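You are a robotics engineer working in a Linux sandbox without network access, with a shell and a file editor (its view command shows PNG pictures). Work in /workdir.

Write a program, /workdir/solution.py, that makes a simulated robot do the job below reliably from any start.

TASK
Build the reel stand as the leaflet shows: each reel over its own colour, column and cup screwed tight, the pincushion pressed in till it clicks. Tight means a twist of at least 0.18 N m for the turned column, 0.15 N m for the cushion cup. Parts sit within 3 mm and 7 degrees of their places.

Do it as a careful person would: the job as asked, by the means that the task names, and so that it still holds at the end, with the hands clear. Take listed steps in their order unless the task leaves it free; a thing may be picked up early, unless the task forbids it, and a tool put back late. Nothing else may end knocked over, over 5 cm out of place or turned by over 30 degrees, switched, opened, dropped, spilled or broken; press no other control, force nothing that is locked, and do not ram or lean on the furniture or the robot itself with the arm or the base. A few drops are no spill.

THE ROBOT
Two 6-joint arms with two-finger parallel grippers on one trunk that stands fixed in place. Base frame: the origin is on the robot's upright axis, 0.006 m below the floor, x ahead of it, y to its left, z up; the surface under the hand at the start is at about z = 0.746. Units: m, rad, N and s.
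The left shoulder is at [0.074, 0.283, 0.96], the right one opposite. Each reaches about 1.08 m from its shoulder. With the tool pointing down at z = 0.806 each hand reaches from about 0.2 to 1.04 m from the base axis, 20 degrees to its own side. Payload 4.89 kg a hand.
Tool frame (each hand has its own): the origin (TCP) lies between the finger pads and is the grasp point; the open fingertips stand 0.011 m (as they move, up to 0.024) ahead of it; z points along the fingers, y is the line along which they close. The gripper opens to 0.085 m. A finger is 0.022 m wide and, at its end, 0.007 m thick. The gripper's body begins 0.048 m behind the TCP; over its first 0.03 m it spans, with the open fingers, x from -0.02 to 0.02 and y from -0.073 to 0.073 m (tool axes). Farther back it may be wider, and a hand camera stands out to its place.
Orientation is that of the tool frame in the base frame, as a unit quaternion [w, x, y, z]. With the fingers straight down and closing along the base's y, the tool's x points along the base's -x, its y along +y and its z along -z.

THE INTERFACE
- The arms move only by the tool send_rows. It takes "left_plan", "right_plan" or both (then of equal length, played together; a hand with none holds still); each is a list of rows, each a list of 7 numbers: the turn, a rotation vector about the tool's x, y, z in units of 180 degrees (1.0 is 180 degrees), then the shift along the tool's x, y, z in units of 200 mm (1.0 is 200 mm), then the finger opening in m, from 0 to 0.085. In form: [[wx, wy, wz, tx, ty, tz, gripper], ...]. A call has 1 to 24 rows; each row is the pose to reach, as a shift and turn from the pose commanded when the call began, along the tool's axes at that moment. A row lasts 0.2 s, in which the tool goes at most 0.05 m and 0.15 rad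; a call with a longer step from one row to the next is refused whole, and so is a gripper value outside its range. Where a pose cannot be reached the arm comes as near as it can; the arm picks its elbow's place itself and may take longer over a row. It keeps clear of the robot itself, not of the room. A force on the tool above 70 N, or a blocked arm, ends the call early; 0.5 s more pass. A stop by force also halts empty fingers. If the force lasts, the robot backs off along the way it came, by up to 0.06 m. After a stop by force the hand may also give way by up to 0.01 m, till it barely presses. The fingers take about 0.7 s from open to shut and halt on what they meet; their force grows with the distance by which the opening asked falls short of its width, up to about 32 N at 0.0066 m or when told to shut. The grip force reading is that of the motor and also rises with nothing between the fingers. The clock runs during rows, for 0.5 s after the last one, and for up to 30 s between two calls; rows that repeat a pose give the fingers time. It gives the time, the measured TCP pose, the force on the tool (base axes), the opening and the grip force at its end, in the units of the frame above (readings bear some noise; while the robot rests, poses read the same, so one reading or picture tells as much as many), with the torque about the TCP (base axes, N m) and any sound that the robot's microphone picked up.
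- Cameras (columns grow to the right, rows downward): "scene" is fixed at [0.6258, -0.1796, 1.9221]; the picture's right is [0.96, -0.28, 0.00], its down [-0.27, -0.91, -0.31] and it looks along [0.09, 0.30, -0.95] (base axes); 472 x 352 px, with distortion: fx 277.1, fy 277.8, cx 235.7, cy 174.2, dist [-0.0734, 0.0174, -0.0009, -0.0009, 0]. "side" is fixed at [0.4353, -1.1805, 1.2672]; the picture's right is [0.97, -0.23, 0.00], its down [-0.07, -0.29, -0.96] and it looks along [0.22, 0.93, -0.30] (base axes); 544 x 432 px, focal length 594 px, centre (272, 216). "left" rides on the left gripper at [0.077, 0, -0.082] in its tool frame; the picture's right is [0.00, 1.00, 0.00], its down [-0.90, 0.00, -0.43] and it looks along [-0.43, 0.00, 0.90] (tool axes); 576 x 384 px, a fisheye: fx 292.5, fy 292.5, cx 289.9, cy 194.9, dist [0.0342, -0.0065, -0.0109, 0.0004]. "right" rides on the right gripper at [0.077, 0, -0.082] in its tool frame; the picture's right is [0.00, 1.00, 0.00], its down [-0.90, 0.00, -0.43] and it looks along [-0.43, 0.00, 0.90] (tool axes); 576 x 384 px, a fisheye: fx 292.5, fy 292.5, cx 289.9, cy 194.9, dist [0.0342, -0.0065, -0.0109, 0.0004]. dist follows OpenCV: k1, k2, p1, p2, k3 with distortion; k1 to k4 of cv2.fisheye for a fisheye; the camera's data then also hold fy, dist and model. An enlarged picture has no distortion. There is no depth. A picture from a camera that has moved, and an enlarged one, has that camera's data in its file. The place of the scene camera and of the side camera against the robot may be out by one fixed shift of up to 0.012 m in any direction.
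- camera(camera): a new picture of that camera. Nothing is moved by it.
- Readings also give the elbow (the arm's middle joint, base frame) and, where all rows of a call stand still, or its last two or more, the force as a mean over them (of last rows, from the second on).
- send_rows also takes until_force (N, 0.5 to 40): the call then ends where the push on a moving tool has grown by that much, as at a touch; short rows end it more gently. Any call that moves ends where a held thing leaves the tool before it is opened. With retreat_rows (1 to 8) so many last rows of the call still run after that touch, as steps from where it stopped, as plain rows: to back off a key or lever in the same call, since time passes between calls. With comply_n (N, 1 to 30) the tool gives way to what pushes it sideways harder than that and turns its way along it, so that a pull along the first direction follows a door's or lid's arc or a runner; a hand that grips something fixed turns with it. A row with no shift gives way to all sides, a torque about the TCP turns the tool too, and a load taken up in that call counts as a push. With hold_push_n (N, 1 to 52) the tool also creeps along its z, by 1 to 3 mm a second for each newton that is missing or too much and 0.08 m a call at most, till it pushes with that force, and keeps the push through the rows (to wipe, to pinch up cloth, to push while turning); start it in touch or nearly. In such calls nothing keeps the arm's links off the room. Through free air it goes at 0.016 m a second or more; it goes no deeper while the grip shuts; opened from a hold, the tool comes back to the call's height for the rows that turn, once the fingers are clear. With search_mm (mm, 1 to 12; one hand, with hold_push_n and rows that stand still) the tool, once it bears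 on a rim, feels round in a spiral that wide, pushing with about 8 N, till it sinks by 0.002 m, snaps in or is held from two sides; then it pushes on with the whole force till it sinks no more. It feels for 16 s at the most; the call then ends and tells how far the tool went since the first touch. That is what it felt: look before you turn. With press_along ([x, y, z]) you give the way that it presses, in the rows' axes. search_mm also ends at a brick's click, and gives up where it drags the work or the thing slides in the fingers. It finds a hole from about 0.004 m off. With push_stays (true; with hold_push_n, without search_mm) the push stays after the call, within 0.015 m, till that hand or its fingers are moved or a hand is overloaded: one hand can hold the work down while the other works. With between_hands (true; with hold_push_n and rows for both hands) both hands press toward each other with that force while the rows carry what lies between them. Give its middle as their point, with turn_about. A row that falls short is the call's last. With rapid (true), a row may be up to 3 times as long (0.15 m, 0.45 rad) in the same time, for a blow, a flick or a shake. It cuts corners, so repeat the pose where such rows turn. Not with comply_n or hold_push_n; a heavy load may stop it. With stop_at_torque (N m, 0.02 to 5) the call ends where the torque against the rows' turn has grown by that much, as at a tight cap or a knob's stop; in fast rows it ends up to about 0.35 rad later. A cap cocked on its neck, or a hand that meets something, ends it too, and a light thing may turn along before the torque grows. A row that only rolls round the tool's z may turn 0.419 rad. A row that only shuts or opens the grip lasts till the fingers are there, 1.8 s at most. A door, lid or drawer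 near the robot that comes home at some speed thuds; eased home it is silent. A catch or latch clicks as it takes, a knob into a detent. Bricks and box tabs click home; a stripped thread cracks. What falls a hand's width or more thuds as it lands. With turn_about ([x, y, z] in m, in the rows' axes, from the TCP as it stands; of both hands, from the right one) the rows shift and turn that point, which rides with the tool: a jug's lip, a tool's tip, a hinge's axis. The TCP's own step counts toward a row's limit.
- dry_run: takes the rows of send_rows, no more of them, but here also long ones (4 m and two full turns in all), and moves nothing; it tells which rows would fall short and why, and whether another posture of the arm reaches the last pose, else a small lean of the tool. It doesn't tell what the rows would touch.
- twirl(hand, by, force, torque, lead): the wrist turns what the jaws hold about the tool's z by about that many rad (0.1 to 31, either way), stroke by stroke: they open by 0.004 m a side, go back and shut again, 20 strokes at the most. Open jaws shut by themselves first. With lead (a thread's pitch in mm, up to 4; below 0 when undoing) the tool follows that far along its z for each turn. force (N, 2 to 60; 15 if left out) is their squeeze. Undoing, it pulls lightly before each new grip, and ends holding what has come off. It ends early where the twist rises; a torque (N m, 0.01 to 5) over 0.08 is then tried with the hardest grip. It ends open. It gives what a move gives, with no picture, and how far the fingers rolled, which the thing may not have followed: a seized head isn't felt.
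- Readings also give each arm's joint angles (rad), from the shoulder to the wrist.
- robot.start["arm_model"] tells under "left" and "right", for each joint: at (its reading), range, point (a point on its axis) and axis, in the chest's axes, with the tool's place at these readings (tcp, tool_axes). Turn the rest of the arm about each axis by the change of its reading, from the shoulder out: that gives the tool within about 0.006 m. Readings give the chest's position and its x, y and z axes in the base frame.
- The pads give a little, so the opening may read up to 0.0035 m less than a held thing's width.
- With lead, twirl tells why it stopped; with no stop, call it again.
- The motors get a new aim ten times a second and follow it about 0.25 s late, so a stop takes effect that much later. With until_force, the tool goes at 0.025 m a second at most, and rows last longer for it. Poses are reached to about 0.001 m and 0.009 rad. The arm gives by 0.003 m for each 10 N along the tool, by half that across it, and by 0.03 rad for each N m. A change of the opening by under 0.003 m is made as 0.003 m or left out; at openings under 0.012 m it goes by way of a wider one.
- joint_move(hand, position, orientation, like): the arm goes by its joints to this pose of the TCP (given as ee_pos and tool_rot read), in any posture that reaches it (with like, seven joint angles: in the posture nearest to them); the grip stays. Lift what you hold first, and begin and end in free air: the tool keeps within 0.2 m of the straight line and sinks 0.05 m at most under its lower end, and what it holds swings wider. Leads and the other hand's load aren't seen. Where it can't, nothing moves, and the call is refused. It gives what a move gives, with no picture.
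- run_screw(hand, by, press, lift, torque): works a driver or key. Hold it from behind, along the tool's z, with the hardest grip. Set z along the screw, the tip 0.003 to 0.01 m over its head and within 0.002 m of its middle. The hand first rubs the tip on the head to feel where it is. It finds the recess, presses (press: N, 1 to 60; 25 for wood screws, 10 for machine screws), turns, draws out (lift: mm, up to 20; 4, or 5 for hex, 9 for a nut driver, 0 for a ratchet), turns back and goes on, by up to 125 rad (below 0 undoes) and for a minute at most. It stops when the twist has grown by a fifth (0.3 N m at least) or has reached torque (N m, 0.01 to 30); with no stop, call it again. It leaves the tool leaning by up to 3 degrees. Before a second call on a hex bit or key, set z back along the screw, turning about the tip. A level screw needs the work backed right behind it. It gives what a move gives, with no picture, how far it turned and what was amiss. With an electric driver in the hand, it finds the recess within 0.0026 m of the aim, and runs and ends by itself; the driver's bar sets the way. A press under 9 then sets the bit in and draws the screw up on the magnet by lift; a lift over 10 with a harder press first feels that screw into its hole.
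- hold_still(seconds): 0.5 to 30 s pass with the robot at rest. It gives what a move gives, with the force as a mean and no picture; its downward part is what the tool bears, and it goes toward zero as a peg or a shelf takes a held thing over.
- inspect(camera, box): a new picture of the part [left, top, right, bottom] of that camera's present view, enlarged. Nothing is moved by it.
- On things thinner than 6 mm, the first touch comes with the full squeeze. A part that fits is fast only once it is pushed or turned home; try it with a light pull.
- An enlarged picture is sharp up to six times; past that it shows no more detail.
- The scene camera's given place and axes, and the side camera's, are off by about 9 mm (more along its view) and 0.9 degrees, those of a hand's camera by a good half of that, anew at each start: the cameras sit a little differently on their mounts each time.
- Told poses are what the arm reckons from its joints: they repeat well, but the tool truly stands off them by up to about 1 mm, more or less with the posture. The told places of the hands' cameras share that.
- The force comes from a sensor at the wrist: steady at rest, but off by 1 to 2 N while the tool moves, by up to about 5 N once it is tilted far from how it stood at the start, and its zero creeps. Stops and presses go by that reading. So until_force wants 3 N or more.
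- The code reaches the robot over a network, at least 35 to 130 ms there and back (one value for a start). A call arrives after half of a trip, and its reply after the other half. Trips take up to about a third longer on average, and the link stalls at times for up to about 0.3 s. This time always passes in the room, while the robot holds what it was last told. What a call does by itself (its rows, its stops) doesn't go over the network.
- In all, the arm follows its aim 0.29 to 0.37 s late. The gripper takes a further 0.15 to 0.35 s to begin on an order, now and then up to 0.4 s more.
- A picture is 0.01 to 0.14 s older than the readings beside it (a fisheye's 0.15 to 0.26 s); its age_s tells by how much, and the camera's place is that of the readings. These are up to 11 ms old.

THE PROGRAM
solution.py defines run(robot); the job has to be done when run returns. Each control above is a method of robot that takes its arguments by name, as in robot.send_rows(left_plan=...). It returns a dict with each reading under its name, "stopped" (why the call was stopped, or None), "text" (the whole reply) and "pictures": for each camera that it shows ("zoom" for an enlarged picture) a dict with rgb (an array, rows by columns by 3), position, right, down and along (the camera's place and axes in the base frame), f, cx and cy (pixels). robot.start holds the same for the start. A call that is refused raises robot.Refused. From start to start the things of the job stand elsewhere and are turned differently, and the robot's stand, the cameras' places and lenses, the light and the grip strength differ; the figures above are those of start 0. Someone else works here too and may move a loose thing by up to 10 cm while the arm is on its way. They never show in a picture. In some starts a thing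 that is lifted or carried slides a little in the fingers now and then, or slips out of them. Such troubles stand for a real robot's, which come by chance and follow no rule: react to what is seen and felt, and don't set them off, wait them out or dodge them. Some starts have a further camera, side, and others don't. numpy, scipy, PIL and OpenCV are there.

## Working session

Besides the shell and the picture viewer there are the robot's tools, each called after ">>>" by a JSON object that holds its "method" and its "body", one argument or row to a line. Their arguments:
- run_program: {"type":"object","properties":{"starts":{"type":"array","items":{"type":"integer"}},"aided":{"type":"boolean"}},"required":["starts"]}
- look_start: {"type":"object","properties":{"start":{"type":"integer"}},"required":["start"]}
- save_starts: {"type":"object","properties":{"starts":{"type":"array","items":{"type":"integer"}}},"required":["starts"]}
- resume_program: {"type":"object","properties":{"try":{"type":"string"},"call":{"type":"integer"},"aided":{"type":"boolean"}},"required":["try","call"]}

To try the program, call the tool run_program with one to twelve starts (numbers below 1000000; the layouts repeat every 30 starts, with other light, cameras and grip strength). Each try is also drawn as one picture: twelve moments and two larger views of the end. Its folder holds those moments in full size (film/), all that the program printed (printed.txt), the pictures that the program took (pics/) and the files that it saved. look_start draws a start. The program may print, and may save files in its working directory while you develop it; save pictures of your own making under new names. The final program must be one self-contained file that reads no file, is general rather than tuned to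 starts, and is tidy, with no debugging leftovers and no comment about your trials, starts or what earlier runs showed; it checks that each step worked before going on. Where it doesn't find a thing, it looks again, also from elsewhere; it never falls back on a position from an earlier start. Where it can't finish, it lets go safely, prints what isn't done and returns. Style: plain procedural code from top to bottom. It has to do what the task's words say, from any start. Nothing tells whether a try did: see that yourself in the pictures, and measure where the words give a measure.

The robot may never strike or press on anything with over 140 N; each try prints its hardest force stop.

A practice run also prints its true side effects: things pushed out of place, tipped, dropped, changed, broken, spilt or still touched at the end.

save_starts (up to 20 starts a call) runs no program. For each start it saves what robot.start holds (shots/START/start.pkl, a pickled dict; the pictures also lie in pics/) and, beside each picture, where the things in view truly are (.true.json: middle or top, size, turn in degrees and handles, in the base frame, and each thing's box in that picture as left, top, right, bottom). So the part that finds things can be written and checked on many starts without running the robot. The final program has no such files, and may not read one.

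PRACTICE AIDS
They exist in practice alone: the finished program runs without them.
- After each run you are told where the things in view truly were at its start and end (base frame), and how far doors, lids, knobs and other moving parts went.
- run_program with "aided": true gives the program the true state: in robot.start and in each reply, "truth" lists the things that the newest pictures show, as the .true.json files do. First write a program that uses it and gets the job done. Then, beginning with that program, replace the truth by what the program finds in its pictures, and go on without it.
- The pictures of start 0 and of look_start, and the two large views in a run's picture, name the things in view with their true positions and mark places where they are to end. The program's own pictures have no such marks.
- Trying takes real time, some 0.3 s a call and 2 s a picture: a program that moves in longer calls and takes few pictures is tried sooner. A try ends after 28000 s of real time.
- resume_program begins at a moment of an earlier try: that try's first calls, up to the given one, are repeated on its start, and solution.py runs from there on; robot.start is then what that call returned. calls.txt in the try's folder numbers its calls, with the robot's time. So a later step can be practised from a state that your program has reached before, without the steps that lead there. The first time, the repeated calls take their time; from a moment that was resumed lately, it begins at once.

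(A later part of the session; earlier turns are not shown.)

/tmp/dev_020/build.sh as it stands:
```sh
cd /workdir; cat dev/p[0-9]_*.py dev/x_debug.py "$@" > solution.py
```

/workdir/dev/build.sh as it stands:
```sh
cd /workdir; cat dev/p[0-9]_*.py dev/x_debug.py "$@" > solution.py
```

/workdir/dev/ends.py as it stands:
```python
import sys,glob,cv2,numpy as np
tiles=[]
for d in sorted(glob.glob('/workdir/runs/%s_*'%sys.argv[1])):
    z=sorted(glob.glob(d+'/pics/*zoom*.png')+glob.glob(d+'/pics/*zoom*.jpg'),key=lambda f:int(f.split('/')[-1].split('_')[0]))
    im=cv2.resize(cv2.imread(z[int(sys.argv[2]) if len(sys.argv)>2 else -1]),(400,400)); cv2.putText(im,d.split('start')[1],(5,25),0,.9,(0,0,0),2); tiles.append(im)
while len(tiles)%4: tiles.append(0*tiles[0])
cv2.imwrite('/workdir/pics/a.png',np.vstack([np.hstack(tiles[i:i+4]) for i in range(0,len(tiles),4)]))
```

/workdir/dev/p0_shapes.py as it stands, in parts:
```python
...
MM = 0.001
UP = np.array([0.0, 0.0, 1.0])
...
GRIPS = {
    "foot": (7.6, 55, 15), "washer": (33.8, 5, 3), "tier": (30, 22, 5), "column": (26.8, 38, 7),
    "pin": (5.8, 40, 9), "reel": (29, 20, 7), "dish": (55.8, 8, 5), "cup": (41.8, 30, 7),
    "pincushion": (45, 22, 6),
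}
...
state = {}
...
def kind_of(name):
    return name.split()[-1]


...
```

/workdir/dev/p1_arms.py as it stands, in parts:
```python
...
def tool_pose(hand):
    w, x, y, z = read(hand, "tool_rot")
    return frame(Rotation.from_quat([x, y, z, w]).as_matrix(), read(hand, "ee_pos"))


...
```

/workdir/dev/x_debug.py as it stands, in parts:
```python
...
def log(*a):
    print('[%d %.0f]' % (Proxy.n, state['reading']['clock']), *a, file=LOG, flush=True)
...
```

View /workdir/pics/a.png

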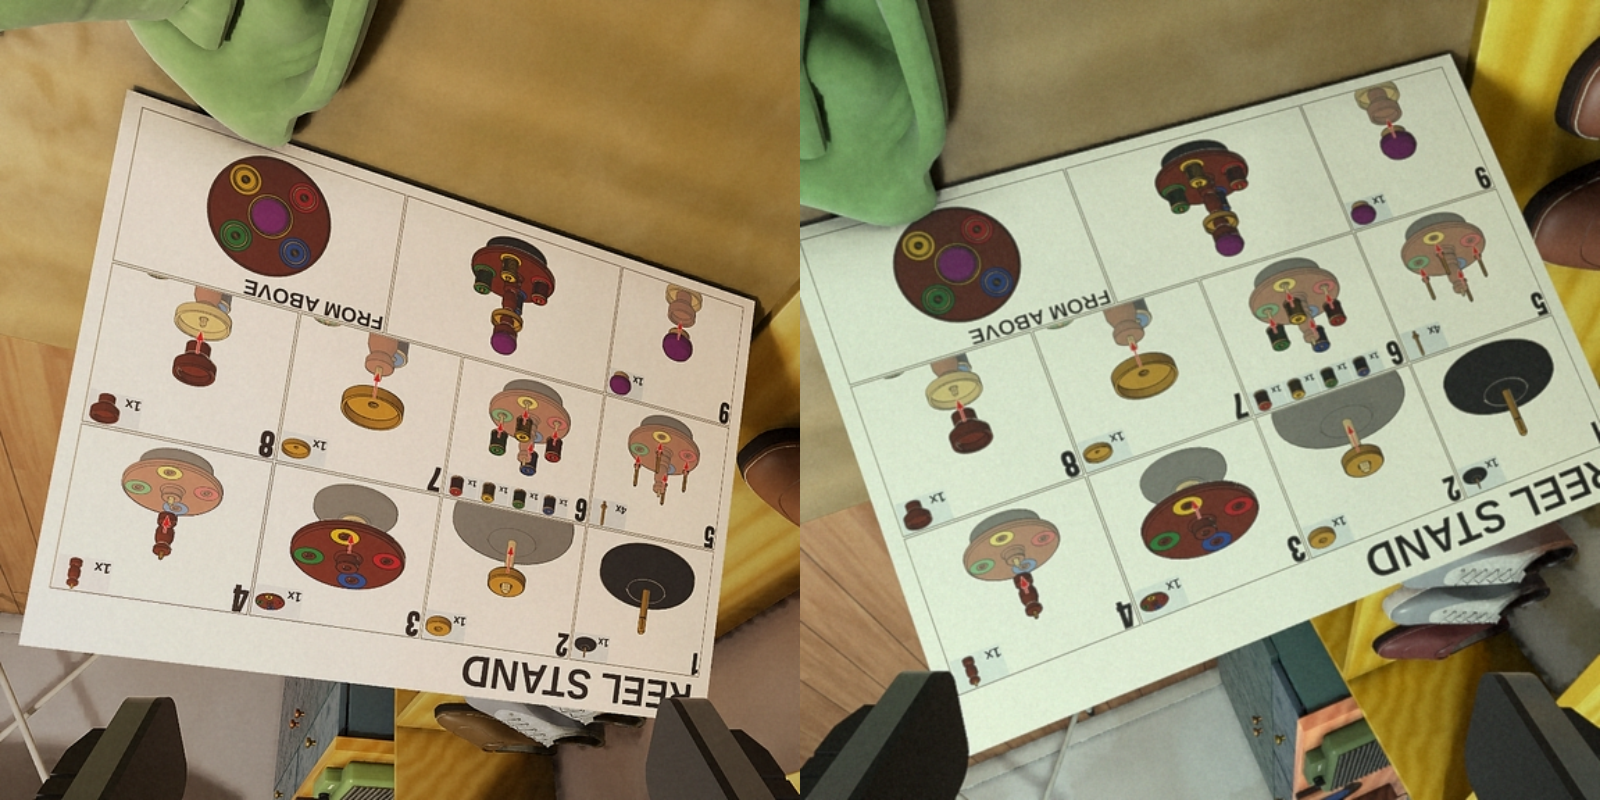

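>>> {"method": "run_program", "body": {
  "starts": [210,211,213,214,216,217,218,221,222,223,224,226],
  "aided": true
}}

```text
start 210: the program ran to its end; ended at 1162 s after 458 calls; force stops 0; side effects: none; picture: runs/025_start210/film.png
truly, at the start (base frame, m): iron foot middle [0.868, 0.067, 0.791], turned 41.0 degrees; brass washer middle [0.706, 0.289, 0.759], turned 89.0 degrees; reel tier middle [0.821, 0.394, 0.769], turned -82.0 degrees; button dish middle [0.601, 0.433, 0.751], turned 66.0 degrees; reel pin middle [0.891, -0.065, 0.784], turned -82.0 degrees; cotton reel middle [0.835, -0.201, 0.772], turned 166.0 degrees; reel pin middle [0.941, -0.058, 0.784], turned -82.0 degrees; cotton reel middle [0.763, -0.288, 0.772], turned 144.0 degrees; reel pin middle [0.898, -0.115, 0.784], turned -82.0 degrees; cotton reel middle [0.943, -0.297, 0.772], turned -80.0 degrees; reel pin middle [0.948, -0.108, 0.784], turned -82.0 degrees; cotton reel middle [0.766, -0.094, 0.772], turned 138.0 degrees; turned column middle [0.915, 0.188, 0.768], turned -91.0 degrees; cushion cup middle [0.692, 0.456, 0.773], turned 24.0 degrees; velvet pincushion middle [0.637, 0.185, 0.766], turned -36.0 degrees; grey work board middle [0.825, 0.082, 0.756], turned -82.0 degrees
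truly, at the end (base frame, m): iron foot middle [0.752, 0.057, 0.791], turned 41.0 degrees; brass washer middle [0.752, 0.057, 0.781], turned 75.0 degrees; reel tier middle [0.752, 0.057, 0.8], turned -105.0 degrees; button dish middle [0.751, 0.057, 0.886], turned 17.0 degrees; reel pin middle [0.796, 0.083, 0.816], turned -124.0 degrees; cotton reel middle [0.725, 0.103, 0.818], turned 122.0 degrees; reel pin middle [0.706, 0.031, 0.816], turned -83.0 degrees; cotton reel middle [0.706, 0.031, 0.818], turned 159.0 degrees; reel pin middle [0.725, 0.102, 0.816], turned -53.0 degrees; cotton reel middle [0.778, 0.012, 0.818], turned -124.0 degrees; reel pin middle [0.778, 0.012, 0.816], turned -38.0 degrees; cotton reel middle [0.796, 0.083, 0.818], turned 153.0 degrees; turned column middle [0.752, 0.057, 0.854], turned 126.0 degrees; cushion cup middle [0.752, 0.057, 0.903], turned -36.0 degrees; velvet pincushion middle [0.752, 0.057, 0.93], turned -42.0 degrees
The reel stand is built.
STOP:the held thing left the tool@82; lowerfail washer@82; lost washer@83; lowerfail washer@83; movefail washer@85; STOP:the held thing left the tool@452

start 211: the program ran to its end; ended at 1138 s after 422 calls; force stops 0; side effects: none; picture: runs/025_start211/film.png
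truly, at the start (base frame, m): iron foot middle [0.752, -0.014, 0.778], turned -96.0 degrees; brass washer middle [0.796, 0.165, 0.747], turned 133.0 degrees; reel tier middle [0.725, 0.455, 0.754], turned 90.0 degrees; button dish middle [0.6, 0.26, 0.739], turned 100.0 degrees; reel pin middle [0.813, -0.15, 0.772], turned -91.0 degrees; cotton reel middle [0.878, -0.246, 0.76], turned -126.0 degrees; reel pin middle [0.863, -0.151, 0.772], turned -91.0 degrees; cotton reel middle [0.759, -0.244, 0.76], turned -168.0 degrees; reel pin middle [0.811, -0.2, 0.772], turned -91.0 degrees; cotton reel middle [0.632, -0.217, 0.76], turned -31.0 degrees; reel pin middle [0.861, -0.201, 0.772], turned -91.0 degrees; cotton reel middle [0.649, -0.446, 0.748], turned -10.0 degrees; turned column middle [0.879, -0.085, 0.756], turned -102.0 degrees; cushion cup middle [0.629, 0.34, 0.751], turned 12.0 degrees; velvet pincushion middle [0.598, -0.057, 0.754], turned 99.0 degrees; grey work board middle [0.772, 0.006, 0.744], turned -91.0 degrees
truly, at the end (base frame, m): iron foot middle [0.752, -0.015, 0.778], turned -96.0 degrees; brass washer middle [0.753, -0.014, 0.769], turned 132.0 degrees; reel tier middle [0.753, -0.015, 0.788], turned 60.0 degrees; button dish middle [0.753, -0.014, 0.874], turned 67.0 degrees; reel pin middle [0.803, -0.002, 0.803], turned -77.0 degrees; cotton reel middle [0.766, -0.064, 0.806], turned -141.0 degrees; reel pin middle [0.702, -0.028, 0.803], turned -79.0 degrees; cotton reel middle [0.803, -0.002, 0.806], turned -139.0 degrees; reel pin middle [0.739, 0.035, 0.803], turned -17.0 degrees; cotton reel middle [0.74, 0.035, 0.806], turned 59.0 degrees; reel pin middle [0.766, -0.064, 0.803], turned -17.0 degrees; cotton reel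 middle [0.702, -0.029, 0.806], turned 134.0 degrees; turned column middle [0.752, -0.015, 0.842], turned -166.0 degrees; cushion cup middle [0.752, -0.015, 0.891], turned -33.0 degrees; velvet pincushion middle [0.752, -0.015, 0.917], turned 134.0 degrees
The reel stand is built.
STOP:the held thing left the tool@416

start 213: the program ran to its end; ended at 1219 s after 447 calls; force stops 0; side effects: none; picture: runs/025_start213/film.png
truly, at the start (base frame, m): iron foot middle [0.63, -0.119, 0.79], turned 169.0 degrees; brass washer middle [0.666, 0.011, 0.76], turned 86.0 degrees; reel tier middle [0.889, 0.179, 0.77], turned 63.0 degrees; button dish middle [0.899, 0.033, 0.762], turned 87.0 degrees; reel pin middle [0.784, -0.352, 0.785], turned -99.0 degrees; cotton reel middle [0.751, -0.575, 0.773], turned -1.0 degrees; reel pin middle [0.834, -0.36, 0.785], turned -99.0 degrees; cotton reel middle [0.884, -0.268, 0.773], turned 57.0 degrees; reel pin middle [0.776, -0.401, 0.785], turned -99.0 degrees; cotton reel middle [0.665, -0.588, 0.773], turned 102.0 degrees; reel pin middle [0.826, -0.409, 0.785], turned -99.0 degrees; cotton reel middle [0.726, -0.383, 0.773], turned -71.0 degrees; turned column middle [0.899, -0.157, 0.769], turned -173.0 degrees; cushion cup middle [0.637, 0.125, 0.764], turned -23.0 degrees; velvet pincushion middle [0.659, -0.3, 0.774], turned -27.0 degrees
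truly, at the end (base frame, m): iron foot middle [0.697, -0.134, 0.791], turned 170.0 degrees; brass washer middle [0.698, -0.134, 0.782], turned 71.0 degrees; reel tier middle [0.698, -0.134, 0.801], turned 0.0 degrees; button dish middle [0.698, -0.133, 0.887], turned 64.0 degrees; reel pin middle [0.734, -0.17, 0.816], turned -116.0 degrees; cotton reel middle [0.66, -0.171, 0.819], turned 44.0 degrees; reel pin middle [0.661, -0.097, 0.816], turned -115.0 degrees; cotton reel middle [0.734, -0.17, 0.819], turned 27.0 degrees; reel pin middle [0.734, -0.097, 0.816], turned -67.0 degrees; cotton reel middle [0.734, -0.098, 0.819], turned 161.0 degrees; reel pin middle [0.661, -0.17, 0.816], turned -53.0 degrees; cotton reel middle [0.66, -0.097, 0.819], turned -85.0 degrees; turned column middle [0.697, -0.134, 0.855], turned -37.0 degrees; cushion cup middle [0.697, -0.134, 0.904], turned -85.0 degrees; velvet pincushion middle [0.697, -0.134, 0.93], turned -13.0 degrees
The reel stand is built.
STOP:the held thing left the tool@441

start 214: the program ran to its end; ended at 1210 s after 457 calls; force stops 0; side effects: none; picture: runs/025_start214/film.png
truly, at the start (base frame, m): iron foot middle [0.721, 0.278, 0.784], turned -49.0 degrees; brass washer middle [0.681, 0.423, 0.752], turned 59.0 degrees; reel tier middle [0.79, 0.527, 0.762], turned -89.0 degrees; button dish middle [0.576, 0.632, 0.754], turned -179.0 degrees; reel pin middle [0.874, 0.114, 0.777], turned -78.0 degrees; cotton reel middle [0.761, -0.1, 0.765], turned -151.0 degrees; reel pin middle [0.923, 0.125, 0.777], turned -78.0 degrees; cotton reel middle [0.771, 0.124, 0.765], turned 5.0 degrees; reel pin middle [0.885, 0.066, 0.777], turned -78.0 degrees; cotton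 reel middle [0.886, 0.161, 0.765], turned -163.0 degrees; reel pin middle [0.933, 0.076, 0.777], turned -78.0 degrees; cotton reel middle [0.915, -0.18, 0.753], turned 11.0 degrees; turned column middle [0.881, 0.344, 0.761], turned -128.0 degrees; cushion cup middle [0.581, 0.456, 0.756], turned -27.0 degrees; velvet pincushion middle [0.892, -0.089, 0.766], turned 15.0 degrees
truly, at the end (base frame, m): iron foot middle [0.721, 0.278, 0.784], turned -49.0 degrees; brass washer middle [0.721, 0.278, 0.774], turned 29.0 degrees; reel tier middle [0.721, 0.278, 0.793], turned -105.0 degrees; button dish middle [0.72, 0.278, 0.879], turned -152.0 degrees; reel pin middle [0.765, 0.304, 0.809], turned -64.0 degrees; cotton reel middle [0.695, 0.323, 0.811], turned -136.0 degrees; reel pin middle [0.676, 0.252, 0.809], turned -79.0 degrees; cotton reel middle [0.676, 0.252, 0.811], turned 20.0 degrees; reel pin middle [0.694, 0.323, 0.809], turned -78.0 degrees; cotton reel middle [0.746, 0.233, 0.811], turned -133.0 degrees; reel pin middle [0.746, 0.233, 0.809], turned -2.0 degrees; cotton reel middle [0.765, 0.305, 0.811], turned -165.0 degrees; turned column middle [0.721, 0.278, 0.847], turned 53.0 degrees; cushion cup middle [0.721, 0.278, 0.896], turned -55.0 degrees; velvet pincushion middle [0.721, 0.278, 0.923], turned 44.0 degrees
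The reel stand is built.
movefail tier@96; STOP:the held thing left the tool@116; lowerfail tier@116; lost tier@117; lowerfail tier@117; movefail tier@119; STOP:the held thing left the tool@451

start 216: the program ran to its end; ended at 1068 s after 405 calls; force stops 0; side effects: none; picture: runs/025_start216/film.png
truly, at the start (base frame, m): iron foot middle [0.694, 0.328, 0.791], turned 95.0 degrees; brass washer middle [0.575, 0.539, 0.76], turned 21.0 degrees; reel tier middle [0.58, 0.764, 0.77], turned 32.0 degrees; button dish middle [0.408, 0.575, 0.752], turned -60.0 degrees; reel pin middle [0.855, 0.301, 0.785], turned -56.0 degrees; cotton reel middle [0.905, 0.027, 0.773], turned -148.0 degrees; reel pin middle [0.897, 0.328, 0.785], turned -56.0 degrees; cotton reel middle [0.878, 0.074, 0.773], turned -84.0 degrees; reel pin middle [0.883, 0.259, 0.785], turned -56.0 degrees; cotton reel middle [0.727, 0.214, 0.773], turned -136.0 degrees; reel pin middle [0.925, 0.287, 0.785], turned -56.0 degrees; cotton reel middle [0.939, 0.105, 0.773], turned -73.0 degrees; turned column middle [0.755, 0.559, 0.769], turned -106.0 degrees; cushion cup middle [0.412, 0.695, 0.774], turned 108.0 degrees; velvet pincushion middle [0.714, 0.12, 0.767], turned -3.0 degrees
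truly, at the end (base frame, m): iron foot middle [0.694, 0.328, 0.791], turned 94.0 degrees; brass washer middle [0.693, 0.328, 0.782], turned -9.0 degrees; reel tier middle [0.693, 0.329, 0.801], turned -2.0 degrees; button dish middle [0.693, 0.328, 0.887], turned -93.0 degrees; reel pin middle [0.731, 0.363, 0.816], turned -40.0 degrees; cotton reel middle [0.654, 0.294, 0.819], turned -118.0 degrees; reel pin middle [0.655, 0.294, 0.816], turned -22.0 degrees; cotton reel middle [0.728, 0.291, 0.819], turned -99.0 degrees; reel pin middle [0.658, 0.367, 0.816], turned -71.0 degrees; cotton reel middle [0.731, 0.363, 0.819], turned -91.0 degrees; reel pin middle [0.728, 0.291, 0.816], turned -87.0 degrees; cotton reel middle [0.658, 0.367, 0.819], turned -58.0 degrees; turned column middle [0.694, 0.328, 0.855], turned 45.0 degrees; cushion cup middle [0.694, 0.328, 0.904], turned 52.0 degrees; velvet pincushion middle [0.694, 0.328, 0.93], turned -23.0 degrees
The reel stand is built.

start 217: the program ran to its end; ended at 1175 s after 440 calls; force stops 0; side effects: none; picture: runs/025_start217/film.png
truly, at the start (base frame, m): iron foot middle [0.643, -0.149, 0.795], turned -141.0 degrees; brass washer middle [0.834, -0.047, 0.764], turned 97.0 degrees; reel tier middle [0.819, 0.185, 0.773], turned 73.0 degrees; button dish middle [0.682, 0.31, 0.756], turned 64.0 degrees; reel pin middle [0.749, -0.298, 0.788], turned -105.0 degrees; cotton reel middle [0.57, -0.372, 0.776], turned -89.0 degrees; reel pin middle [0.797, -0.31, 0.788], turned -105.0 degrees; cotton reel middle [0.655, -0.458, 0.776], turned -80.0 degrees; reel pin middle [0.736, -0.346, 0.788], turned -105.0 degrees; cotton reel middle [0.674, -0.337, 0.776], turned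 152.0 degrees; reel pin middle [0.784, -0.359, 0.788], turned -105.0 degrees; cotton reel middle [0.635, -0.527, 0.776], turned 16.0 degrees; turned column middle [0.865, -0.126, 0.773], turned -70.0 degrees; cushion cup middle [0.651, 0.183, 0.767], turned 95.0 degrees; velvet pincushion middle [0.718, -0.003, 0.777], turned -96.0 degrees; folded blue top middle [0.869, -0.645, 0.788], turned -103.0 degrees
truly, at the end (base frame, m): iron foot middle [0.643, -0.149, 0.795], turned -141.0 degrees; brass washer middle [0.643, -0.149, 0.786], turned 82.0 degrees; reel tier middle [0.644, -0.149, 0.804], turned 15.0 degrees; button dish middle [0.644, -0.149, 0.89], turned 25.0 degrees; reel pin middle [0.688, -0.175, 0.82], turned -118.0 degrees; cotton reel middle [0.618, -0.194, 0.822], turned -44.0 degrees; reel pin middle [0.599, -0.123, 0.82], turned -105.0 degrees; cotton reel middle [0.688, -0.174, 0.822], turned -65.0 degrees; reel pin middle [0.67, -0.104, 0.82], turned -76.0 degrees; cotton reel middle [0.67, -0.104, 0.822], turned -163.0 degrees; reel pin middle [0.618, -0.194, 0.82], turned -46.0 degrees; cotton reel middle [0.599, -0.124, 0.822], turned 31.0 degrees; turned column middle [0.643, -0.149, 0.858], turned -173.0 degrees; cushion cup middle [0.643, -0.149, 0.907], turned 20.0 degrees; velvet pincushion middle [0.643, -0.149, 0.934], turned 22.0 degrees
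The reel stand is built.
movefail pincushion@399

start 218: the program ran to its end; ended at 1278 s after 473 calls; force stops 0; side effects: none; picture: runs/025_start218/film.png
truly, at the start (base frame, m): iron foot middle [0.395, -0.003, 0.791], turned -100.0 degrees; brass washer middle [0.37, 0.217, 0.75], turned 48.0 degrees; reel tier middle [0.603, 0.389, 0.769], turned -126.0 degrees; button dish middle [0.408, 0.305, 0.762], turned -164.0 degrees; reel pin middle [0.547, -0.158, 0.784], turned -93.0 degrees; cotton reel middle [0.454, -0.41, 0.772], turned -55.0 degrees; reel pin middle [0.597, -0.161, 0.784], turned -93.0 degrees; cotton reel middle [0.372, -0.229, 0.772], turned -72.0 degrees; reel pin middle [0.544, -0.208, 0.784], turned -93.0 degrees; cotton reel middle [0.394, -0.297, 0.772], turned 78.0 degrees; reel pin middle [0.594, -0.21, 0.784], turned -93.0 degrees; cotton reel middle [0.554, -0.311, 0.772], turned 24.0 degrees; turned column middle [0.482, 0.161, 0.769], turned 154.0 degrees; cushion cup middle [0.424, 0.447, 0.763], turned 13.0 degrees; velvet pincushion middle [0.522, -0.442, 0.763], turned -88.0 degrees; yellow long-sleeved top middle [0.762, -0.191, 0.774], its own corners (two of the hem, then the upper outer ends) [[0.723, -0.269, 0.747], [0.688, -0.126, 0.749], [0.761, -0.095, 0.756], [0.782, -0.189, 0.749]], the middle of its top edge [0.803, -0.166, 0.769], 17% lying open
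truly, at the end (base frame, m): iron foot middle [0.436, -0.012, 0.791], turned -114.0 degrees; brass washer middle [0.436, -0.012, 0.782], turned 18.0 degrees; reel tier middle [0.436, -0.012, 0.8], turned -180.0 degrees; button dish middle [0.436, -0.011, 0.887], turned 156.0 degrees; reel pin middle [0.473, -0.048, 0.816], turned -62.0 degrees; cotton reel middle [0.472, 0.025, 0.818], turned 5.0 degrees; reel pin middle [0.4, 0.025, 0.816], turned -124.0 degrees; cotton reel middle [0.4, 0.024, 0.818], turned 33.0 degrees; reel pin middle [0.473, 0.025, 0.816], turned -71.0 degrees; cotton reel middle [0.399, -0.049, 0.818], turned 108.0 degrees; reel pin middle [0.399, -0.049, 0.816], turned -64.0 degrees; cotton reel middle [0.472, -0.048, 0.818], turned -6.0 degrees; turned column middle [0.436, -0.012, 0.854], turned -23.0 degrees; cushion cup middle [0.436, -0.012, 0.903], turned -62.0 degrees; velvet pincushion middle [0.436, -0.012, 0.93], turned 31.0 degrees
The reel stand is built.
slid second pin 15 3@212; movefail dish@368; STOP:the held thing left the tool@467

start 221: the program ran to its end; ended at 1162 s after 434 calls; force stops 0; side effects: none; picture: runs/025_start221/film.png
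truly, at the start (base frame, m): iron foot middle [0.649, 0.119, 0.785], turned 140.0 degrees; brass washer middle [0.73, 0.271, 0.753], turned -156.0 degrees; reel tier middle [0.792, 0.479, 0.763], turned -82.0 degrees; button dish middle [0.649, 0.359, 0.755], turned -82.0 degrees; reel pin middle [0.841, -0.01, 0.778], turned -82.0 degrees; cotton reel middle [0.807, -0.136, 0.766], turned 141.0 degrees; reel pin middle [0.89, -0.003, 0.778], turned -82.0 degrees; cotton reel middle [0.727, -0.314, 0.756], turned -134.0 degrees; reel pin middle [0.848, -0.059, 0.778], turned -82.0 degrees; cotton reel middle [0.834, 0.035, 0.766], turned 16.0 degrees; reel pin middle [0.898, -0.052, 0.778], turned -82.0 degrees; cotton reel middle [0.724, -0.039, 0.766], turned -40.0 degrees; turned column middle [0.877, 0.262, 0.762], turned -33.0 degrees; cushion cup middle [0.57, 0.561, 0.757], turned 24.0 degrees; velvet pincushion middle [0.733, -0.125, 0.767], turned -11.0 degrees; grey work board middle [0.774, 0.137, 0.75], turned -82.0 degrees
truly, at the end (base frame, m): iron foot middle [0.701, 0.111, 0.785], turned 140.0 degrees; brass washer middle [0.701, 0.112, 0.775], turned -156.0 degrees; reel tier middle [0.702, 0.112, 0.794], turned -119.0 degrees; button dish middle [0.701, 0.112, 0.88], turned -121.0 degrees; reel pin middle [0.751, 0.126, 0.81], turned -83.0 degrees; cotton reel middle [0.688, 0.161, 0.812], turned -131.0 degrees; reel pin middle [0.651, 0.098, 0.81], turned -65.0 degrees; cotton reel middle [0.651, 0.098, 0.812], turned 151.0 degrees; reel pin middle [0.688, 0.161, 0.81], turned -99.0 degrees; cotton reel middle [0.716, 0.063, 0.812], turned 31.0 degrees; reel pin middle [0.716, 0.062, 0.81], turned -21.0 degrees; cotton reel middle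 [0.751, 0.126, 0.812], turned -10.0 degrees; turned column middle [0.701, 0.111, 0.848], turned 24.0 degrees; cushion cup middle [0.701, 0.111, 0.897], turned -42.0 degrees; velvet pincushion middle [0.701, 0.111, 0.924], turned 4.0 degrees
The reel stand is built.
slid tier 8 0@108; STOP:the held thing left the tool@428

start 222: the program ran to its end; ended at 1151 s after 447 calls; force stops 0; side effects: none; picture: runs/025_start222/film.png
truly, at the start (base frame, m): iron foot middle [0.896, -0.059, 0.781], turned 88.0 degrees; brass washer middle [0.756, 0.053, 0.749], turned -64.0 degrees; reel tier middle [0.874, 0.2, 0.759], turned 84.0 degrees; button dish middle [0.66, 0.127, 0.741], turned -17.0 degrees; reel pin middle [0.834, -0.311, 0.774], turned -95.0 degrees; cotton reel middle [0.692, -0.474, 0.762], turned -93.0 degrees; reel pin middle [0.884, -0.315, 0.774], turned -95.0 degrees; cotton reel middle [0.798, -0.496, 0.762], turned -151.0 degrees; reel pin middle [0.83, -0.361, 0.774], turned -95.0 degrees; cotton reel middle [0.645, -0.226, 0.752], turned -96.0 degrees; reel pin middle [0.88, -0.365, 0.774], turned -95.0 degrees; cotton reel middle [0.776, -0.379, 0.762], turned 154.0 degrees; turned column middle [0.765, -0.267, 0.759], turned 178.0 degrees; cushion cup middle [0.747, 0.239, 0.763], turned 32.0 degrees; velvet pincushion middle [0.658, -0.416, 0.763], turned -175.0 degrees
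truly, at the end (base frame, m): iron foot middle [0.733, -0.087, 0.781], turned 88.0 degrees; brass washer middle [0.733, -0.087, 0.771], turned -80.0 degrees; reel tier middle [0.733, -0.087, 0.79], turned 75.0 degrees; button dish middle [0.733, -0.088, 0.876], turned -5.0 degrees; reel pin middle [0.778, -0.061, 0.806], turned -83.0 degrees; cotton reel middle [0.759, -0.132, 0.808], turned -119.0 degrees; reel pin middle [0.688, -0.113, 0.806], turned -80.0 degrees; cotton reel middle [0.777, -0.061, 0.808], turned -124.0 degrees; reel pin middle [0.707, -0.042, 0.806], turned -126.0 degrees; cotton reel middle [0.706, -0.042, 0.808], turned -126.0 degrees; reel pin middle [0.759, -0.132, 0.806], turned -123.0 degrees; cotton reel middle [0.687, -0.113, 0.808], turned -176.0 degrees; turned column middle [0.733, -0.087, 0.844], turned -45.0 degrees; cushion cup middle [0.733, -0.087, 0.893], turned -11.0 degrees; velvet pincushion middle [0.733, -0.087, 0.92], turned -146.0 degrees
The reel stand is built.
STOP:the held thing left the tool@441

start 223: the program ran to its end; ended at 1162 s after 456 calls; force stops 0; side effects: none; picture: runs/025_start223/film.png
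truly, at the start (base frame, m): iron foot middle [0.69, 0.077, 0.793], turned -3.0 degrees; brass washer middle [0.589, -0.065, 0.757], turned 69.0 degrees; reel tier middle [0.867, 0.394, 0.771], turned 72.0 degrees; button dish middle [0.667, 0.366, 0.759], turned -135.0 degrees; reel pin middle [0.77, -0.138, 0.786], turned -101.0 degrees; cotton reel middle [0.62, -0.125, 0.774], turned 140.0 degrees; reel pin middle [0.819, -0.148, 0.786], turned -101.0 degrees; cotton reel middle [0.618, -0.208, 0.774], turned -87.0 degrees; reel pin middle [0.76, -0.187, 0.786], turned -101.0 degrees; cotton reel middle [0.622, -0.372, 0.774], turned -80.0 degrees; reel pin middle [0.809, -0.197, 0.786], turned -101.0 degrees; cotton reel middle [0.755, -0.09, 0.774], turned -77.0 degrees; turned column middle [0.757, 0.178, 0.77], turned -52.0 degrees; cushion cup middle [0.753, 0.47, 0.765], turned 92.0 degrees; velvet pincushion middle [0.527, -0.247, 0.768], turned 27.0 degrees; grey work board middle [0.756, 0.023, 0.758], turned -101.0 degrees
truly, at the end (base frame, m): iron foot middle [0.683, 0.039, 0.793], turned -3.0 degrees; brass washer middle [0.684, 0.039, 0.783], turned 70.0 degrees; reel tier middle [0.684, 0.039, 0.802], turned 45.0 degrees; button dish middle [0.684, 0.039, 0.888], turned -156.0 degrees; reel pin middle [0.735, 0.04, 0.818], turned -164.0 degrees; cotton reel middle [0.683, -0.013, 0.82], turned -175.0 degrees; reel pin middle [0.631, 0.039, 0.818], turned -101.0 degrees; cotton reel middle [0.735, 0.04, 0.82], turned -72.0 degrees; reel pin middle [0.683, 0.091, 0.818], turned -57.0 degrees; cotton reel middle [0.683, 0.09, 0.82], turned 10.0 degrees; reel pin middle [0.683, -0.013, 0.818], turned -41.0 degrees; cotton reel middle [0.631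, 0.039, 0.82], turned -122.0 degrees; turned column middle [0.683, 0.039, 0.856], turned 158.0 degrees; cushion cup middle [0.683, 0.039, 0.905], turned 36.0 degrees; velvet pincushion middle [0.683, 0.039, 0.932], turned 53.0 degrees
The reel stand is built.
movefail cup@374

start 224: the program ran to its end; ended at 1218 s after 482 calls; force stops 0; side effects: none; picture: runs/025_start224/film.png
truly, at the start (base frame, m): iron foot middle [0.831, 0.155, 0.776], turned 8.0 degrees; brass washer middle [0.87, 0.258, 0.745], turned -7.0 degrees; reel tier middle [0.839, 0.47, 0.755], turned 28.0 degrees; button dish middle [0.686, 0.499, 0.737], turned -178.0 degrees; reel pin middle [0.862, -0.1, 0.77], turned -86.0 degrees; cotton reel middle [0.851, -0.187, 0.758], turned 85.0 degrees; reel pin middle [0.912, -0.096, 0.77], turned -86.0 degrees; cotton reel middle [0.733, -0.369, 0.758], turned 59.0 degrees; reel pin middle [0.865, -0.149, 0.77], turned -86.0 degrees; cotton reel middle [0.635, 0.088, 0.746], turned 90.0 degrees; reel pin middle [0.915, -0.146, 0.77], turned -86.0 degrees; cotton reel middle [0.913, -0.191, 0.758], turned 159.0 degrees; turned column middle [0.759, 0.241, 0.754], turned -144.0 degrees; cushion cup middle [0.607, 0.406, 0.749], turned -23.0 degrees; velvet pincushion middle [0.602, -0.026, 0.749], turned 167.0 degrees
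truly, at the end (base frame, m): iron foot middle [0.763, 0.019, 0.776], turned -8.0 degrees; brass washer middle [0.763, 0.018, 0.767], turned -28.0 degrees; reel tier middle [0.763, 0.019, 0.786], turned -1.0 degrees; button dish middle [0.763, 0.019, 0.872], turned 88.0 degrees; reel pin middle [0.801, 0.055, 0.801], turned -147.0 degrees; cotton reel middle [0.726, -0.018, 0.804], turned 40.0 degrees; reel pin middle [0.726, -0.018, 0.801], turned -87.0 degrees; cotton reel middle [0.799, -0.019, 0.804], turned 44.0 degrees; reel pin middle [0.727, 0.055, 0.801], turned -100.0 degrees; cotton reel middle [0.801, 0.056, 0.804], turned 86.0 degrees; reel pin middle [0.799, -0.019, 0.801], turned -11.0 degrees; cotton reel middle [0.726, 0.055, 0.804], turned -156.0 degrees; turned column middle [0.763, 0.019, 0.84], turned 37.0 degrees; cushion cup middle [0.763, 0.019, 0.889], turned -65.0 degrees; velvet pincushion middle [0.763, 0.019, 0.916], turned 136.0 degrees
The reel stand is built.
movefail washer@79; STOP:the held thing left the tool@476

start 226: the program ran to its end; ended at 1166 s after 449 calls; force stops 0; side effects: none; picture: runs/025_start226/film.png
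truly, at the start (base frame, m): iron foot middle [0.434, -0.096, 0.789], turned -112.0 degrees; brass washer middle [0.504, 0.067, 0.759], turned -159.0 degrees; reel tier middle [0.561, 0.234, 0.768], turned -78.0 degrees; button dish middle [0.374, 0.303, 0.751], turned -169.0 degrees; reel pin middle [0.656, -0.257, 0.783], turned -79.0 degrees; cotton reel middle [0.583, -0.238, 0.771], turned -29.0 degrees; reel pin middle [0.705, -0.247, 0.783], turned -79.0 degrees; cotton reel middle [0.601, -0.396, 0.771], turned 91.0 degrees; reel pin middle [0.666, -0.306, 0.783], turned -79.0 degrees; cotton reel middle [0.748, -0.348, 0.771], turned -168.0 degrees; reel pin middle [0.715, -0.296, 0.783], turned -79.0 degrees; cotton reel middle [0.539, -0.522, 0.771], turned 167.0 degrees; turned column middle [0.691, -0.039, 0.768], turned -179.0 degrees; cushion cup middle [0.347, 0.152, 0.762], turned -91.0 degrees; velvet pincushion middle [0.716, -0.469, 0.772], turned 3.0 degrees; green shorts middle [0.819, 0.057, 0.776], its own corners (two of the hem, then the upper outer ends) [[0.875, 0.028, 0.745], [0.833, 0.132, 0.745], [0.852, 0.153, 0.77], [0.917, 0.034, 0.749]], the middle of its top edge [0.811, 0.143, 0.789], 20% lying open
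truly, at the end (base frame, m): iron foot middle [0.5, -0.084, 0.79], turned -111.0 degrees; brass washer middle [0.5, -0.084, 0.781], turned -159.0 degrees; reel tier middle [0.501, -0.085, 0.799], turned -105.0 degrees; button dish middle [0.5, -0.085, 0.885], turned -145.0 degrees; reel pin middle [0.545, -0.059, 0.815], turned -63.0 degrees; cotton reel middle [0.475, -0.04, 0.817], turned -73.0 degrees; reel pin middle [0.456, -0.11, 0.815], turned -62.0 degrees; cotton reel middle [0.456, -0.11, 0.817], turned 106.0 degrees; reel pin middle [0.475, -0.04, 0.815], turned 26.0 degrees; cotton reel middle [0.526, -0.128, 0.817], turned 146.0 degrees; reel pin middle [0.526, -0.129, 0.815], turned -107.0 degrees; cotton reel middle [0.545, -0.059, 0.817], turned -148.0 degrees; turned column middle [0.5, -0.084, 0.853], turned -9.0 degrees; cushion cup middle [0.5, -0.084, 0.902], turned -123.0 degrees; velvet pincushion middle [0.5, -0.084, 0.929], turned 48.0 degrees; felt hat middle [0.658, 0.715, 1.11], turned 12.0 degrees
The reel stand is built.
STOP:the held thing left the tool@443
```

```bash
cd /workdir; python3 dev/stats.py 025 | cut -c1-110; grep -l WRONGCOLOUR runs/025*/log.txt; python3 dev/ends.py 025; python3 -c "
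import cv2;m=cv2.imread('/workdir/pics/a.png');cv2.imwrite('/workdir/pics/a.png',cv2.resize(m,None,fx=.8,fy=.8,interpolation=cv2.INTER_AREA))"
cat > dev/x_drop.py <<'E'

# practice only: open the fingers once for some parts in mid carry, while the arm moves
DROPPED = set(); _follow = follow; _command = command; RNG = None; ARMED = []
def command(tool, **a):
    if ARMED and tool == 'send_rows':
        hand, name = ARMED.pop(); rows = np.array(a[hand + '_plan']); k = RNG.integers(0, max(len(rows) - 3, 1))
        rows[k:, 6] = GRIPS[kind_of(name)][0] * MM + 0.008
        _command(tool, **{hand + '_plan': rows[:k + 5].tolist()})
        r = _command(tool, **{hand + '_plan': [[0, 0, 0, 0, 0, 0, 0]] * 5})
        note('DROP %s' % name); log('dropped at', (tool_pose(hand)[:3, 3] - state['board'][2, 3] * UP) * 1e3, k, len(rows))
        return r | {'stopped': 'dropped'}
    return _command(tool, **a)
def follow(hand, path, step=0.045, **options):
    global RNG
    if hand in state['held'] and len(path) > 30 and state['held'][hand][0] not in DROPPED:
        name = state['held'][hand][0]; DROPPED.add(name)
        RNG = RNG or np.random.default_rng(int(abs(state['board'][:3, 3]).sum() * 200) + 1)
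        if RNG.random() < DROP_CHANCE.get(kind_of(name), 0): ARMED.append((hand, name))
    return _follow(hand, path, step, **options)
DROP_CHANCE = dict(foot=.3, washer=.4, tier=.4, column=.5, pin=.35, reel=.35, dish=.6, cup=.6, pincushion=.7)
LIMIT = 7000
_note = note
def note(s):
    if s.startswith(('lowerfail', 'lost', 'movefail')): log('NOTE', s)
    else: _note(s)
E
bash dev/build.sh dev/x_drop.py
```

```text
-examine xy        n198 med 0.63 | 1.98 221@222pin  1.75 226@132column  1.75 226@50  1.71 214@188pin
-examine z         n198 med 0.30 | 2.00 214@56  1.90 223@228pin  1.40 222@78washer  1.20 213@416pincushion
-hold moved        n356 med 0.65 | 15.17 218@212pin  7.51 221@108tier  2.77 218@215pin  2.32 216@237reel
-hold xy           n356 med 0.73 | 2.37 214@265pin  2.11 221@229pin  2.00 210@190pin  1.96 221@188pin
-stand moved       n254 med 0.32 | 1.77 221@290reel  1.70 221@341dish  1.58 223@179pin  1.46 222@103tier
-stand off xy      n254 med 0.32 | 1.02 223@269reel  0.95 221@290reel  0.89 210@294reel  0.89 226@346reel
calib min          n 24 med 0.50 | 0.43 223@34  0.44 218@34  0.44 218@45  0.45 216@46
examine            n 14 med 0.60 | 0.51 226@54  0.52 213@49  0.56 222@51  0.59 213@54
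examine column     n 12 med 0.58 | 0.52 216@105  0.54 222@135  0.57 217@115  0.58 214@153
examine cup        n 13 med 0.67 | 0.61 210@392  0.63 216@341  0.65 217@356  0.66 214@391
examine dish       n 13 med 0.65 | 0.60 217@333  0.61 211@332  0.61 214@368  0.63 210@369
examine foot       n  8 med 0.60 | 0.48 218@66  0.54 226@58  0.60 222@55  0.60 223@50
examine pin        n 48 med 0.64 | 0.57 222@170  0.57 222@193  0.57 222@237  0.58 222@215
examine pincushion n 14 med 0.62 | 0.47 224@451  0.56 210@427  0.58 223@425  0.59 222@416
examine reel       n 48 med 0.73 | 0.52 226@306  0.54 218@316  0.54 222@304  0.62 221@294
examine tier       n 14 med 0.56 | 0.48 214@89  0.48 221@97  0.50 213@106  0.50 216@82
examine washer     n 14 med 0.73 | 0.65 213@77  0.65 214@65  0.68 216@58  0.71 218@90
hold               n356 med 0.70 | 0.44 218@212pin  0.45 222@244pin  0.46 222@178pin  0.47 210@61foot
reach              n208 med 0.72 | 0.03 217@399pincushion  0.05 218@368dish  0.39 223@429pincushion  0.46 223@
searches           n  2 med 1.00 | 1.00 211@99tier  1.00 224@129tier
stand column       n 28 med 0.56 | 0.42 222@154  0.43 222@166  0.49 216@136  0.49 217@146
stand cup          n 26 med 0.65 | 0.54 216@360  0.56 218@421  0.56 218@433  0.57 213@407
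stand dish         n 22 med 0.67 | 0.63 223@363  0.65 213@372  0.65 217@352  0.65 218@398
stand pin          n 53 med 0.56 | 0.46 222@233  0.48 223@179  0.48 223@224  0.48 226@213
stand pincushion   n 31 med 0.66 | 0.58 222@412  0.58 223@421  0.61 214@456  0.62 210@457
stand reel         n 51 med 0.67 | 0.45 222@322  0.49 218@334  0.51 223@313  0.52 211@301
stand tier         n 18 med 0.67 | 0.57 214@104  0.57 214@127  0.61 213@102  0.64 216@101
stand washer       n 25 med 0.65 | 0.56 226@77  0.57 222@74  0.59 214@85  0.60 210@116
stand whole        n254 med 0.63 | 0.53 217@78washer  0.53 222@344reel  0.54 223@269reel  0.54 223@335reel
```

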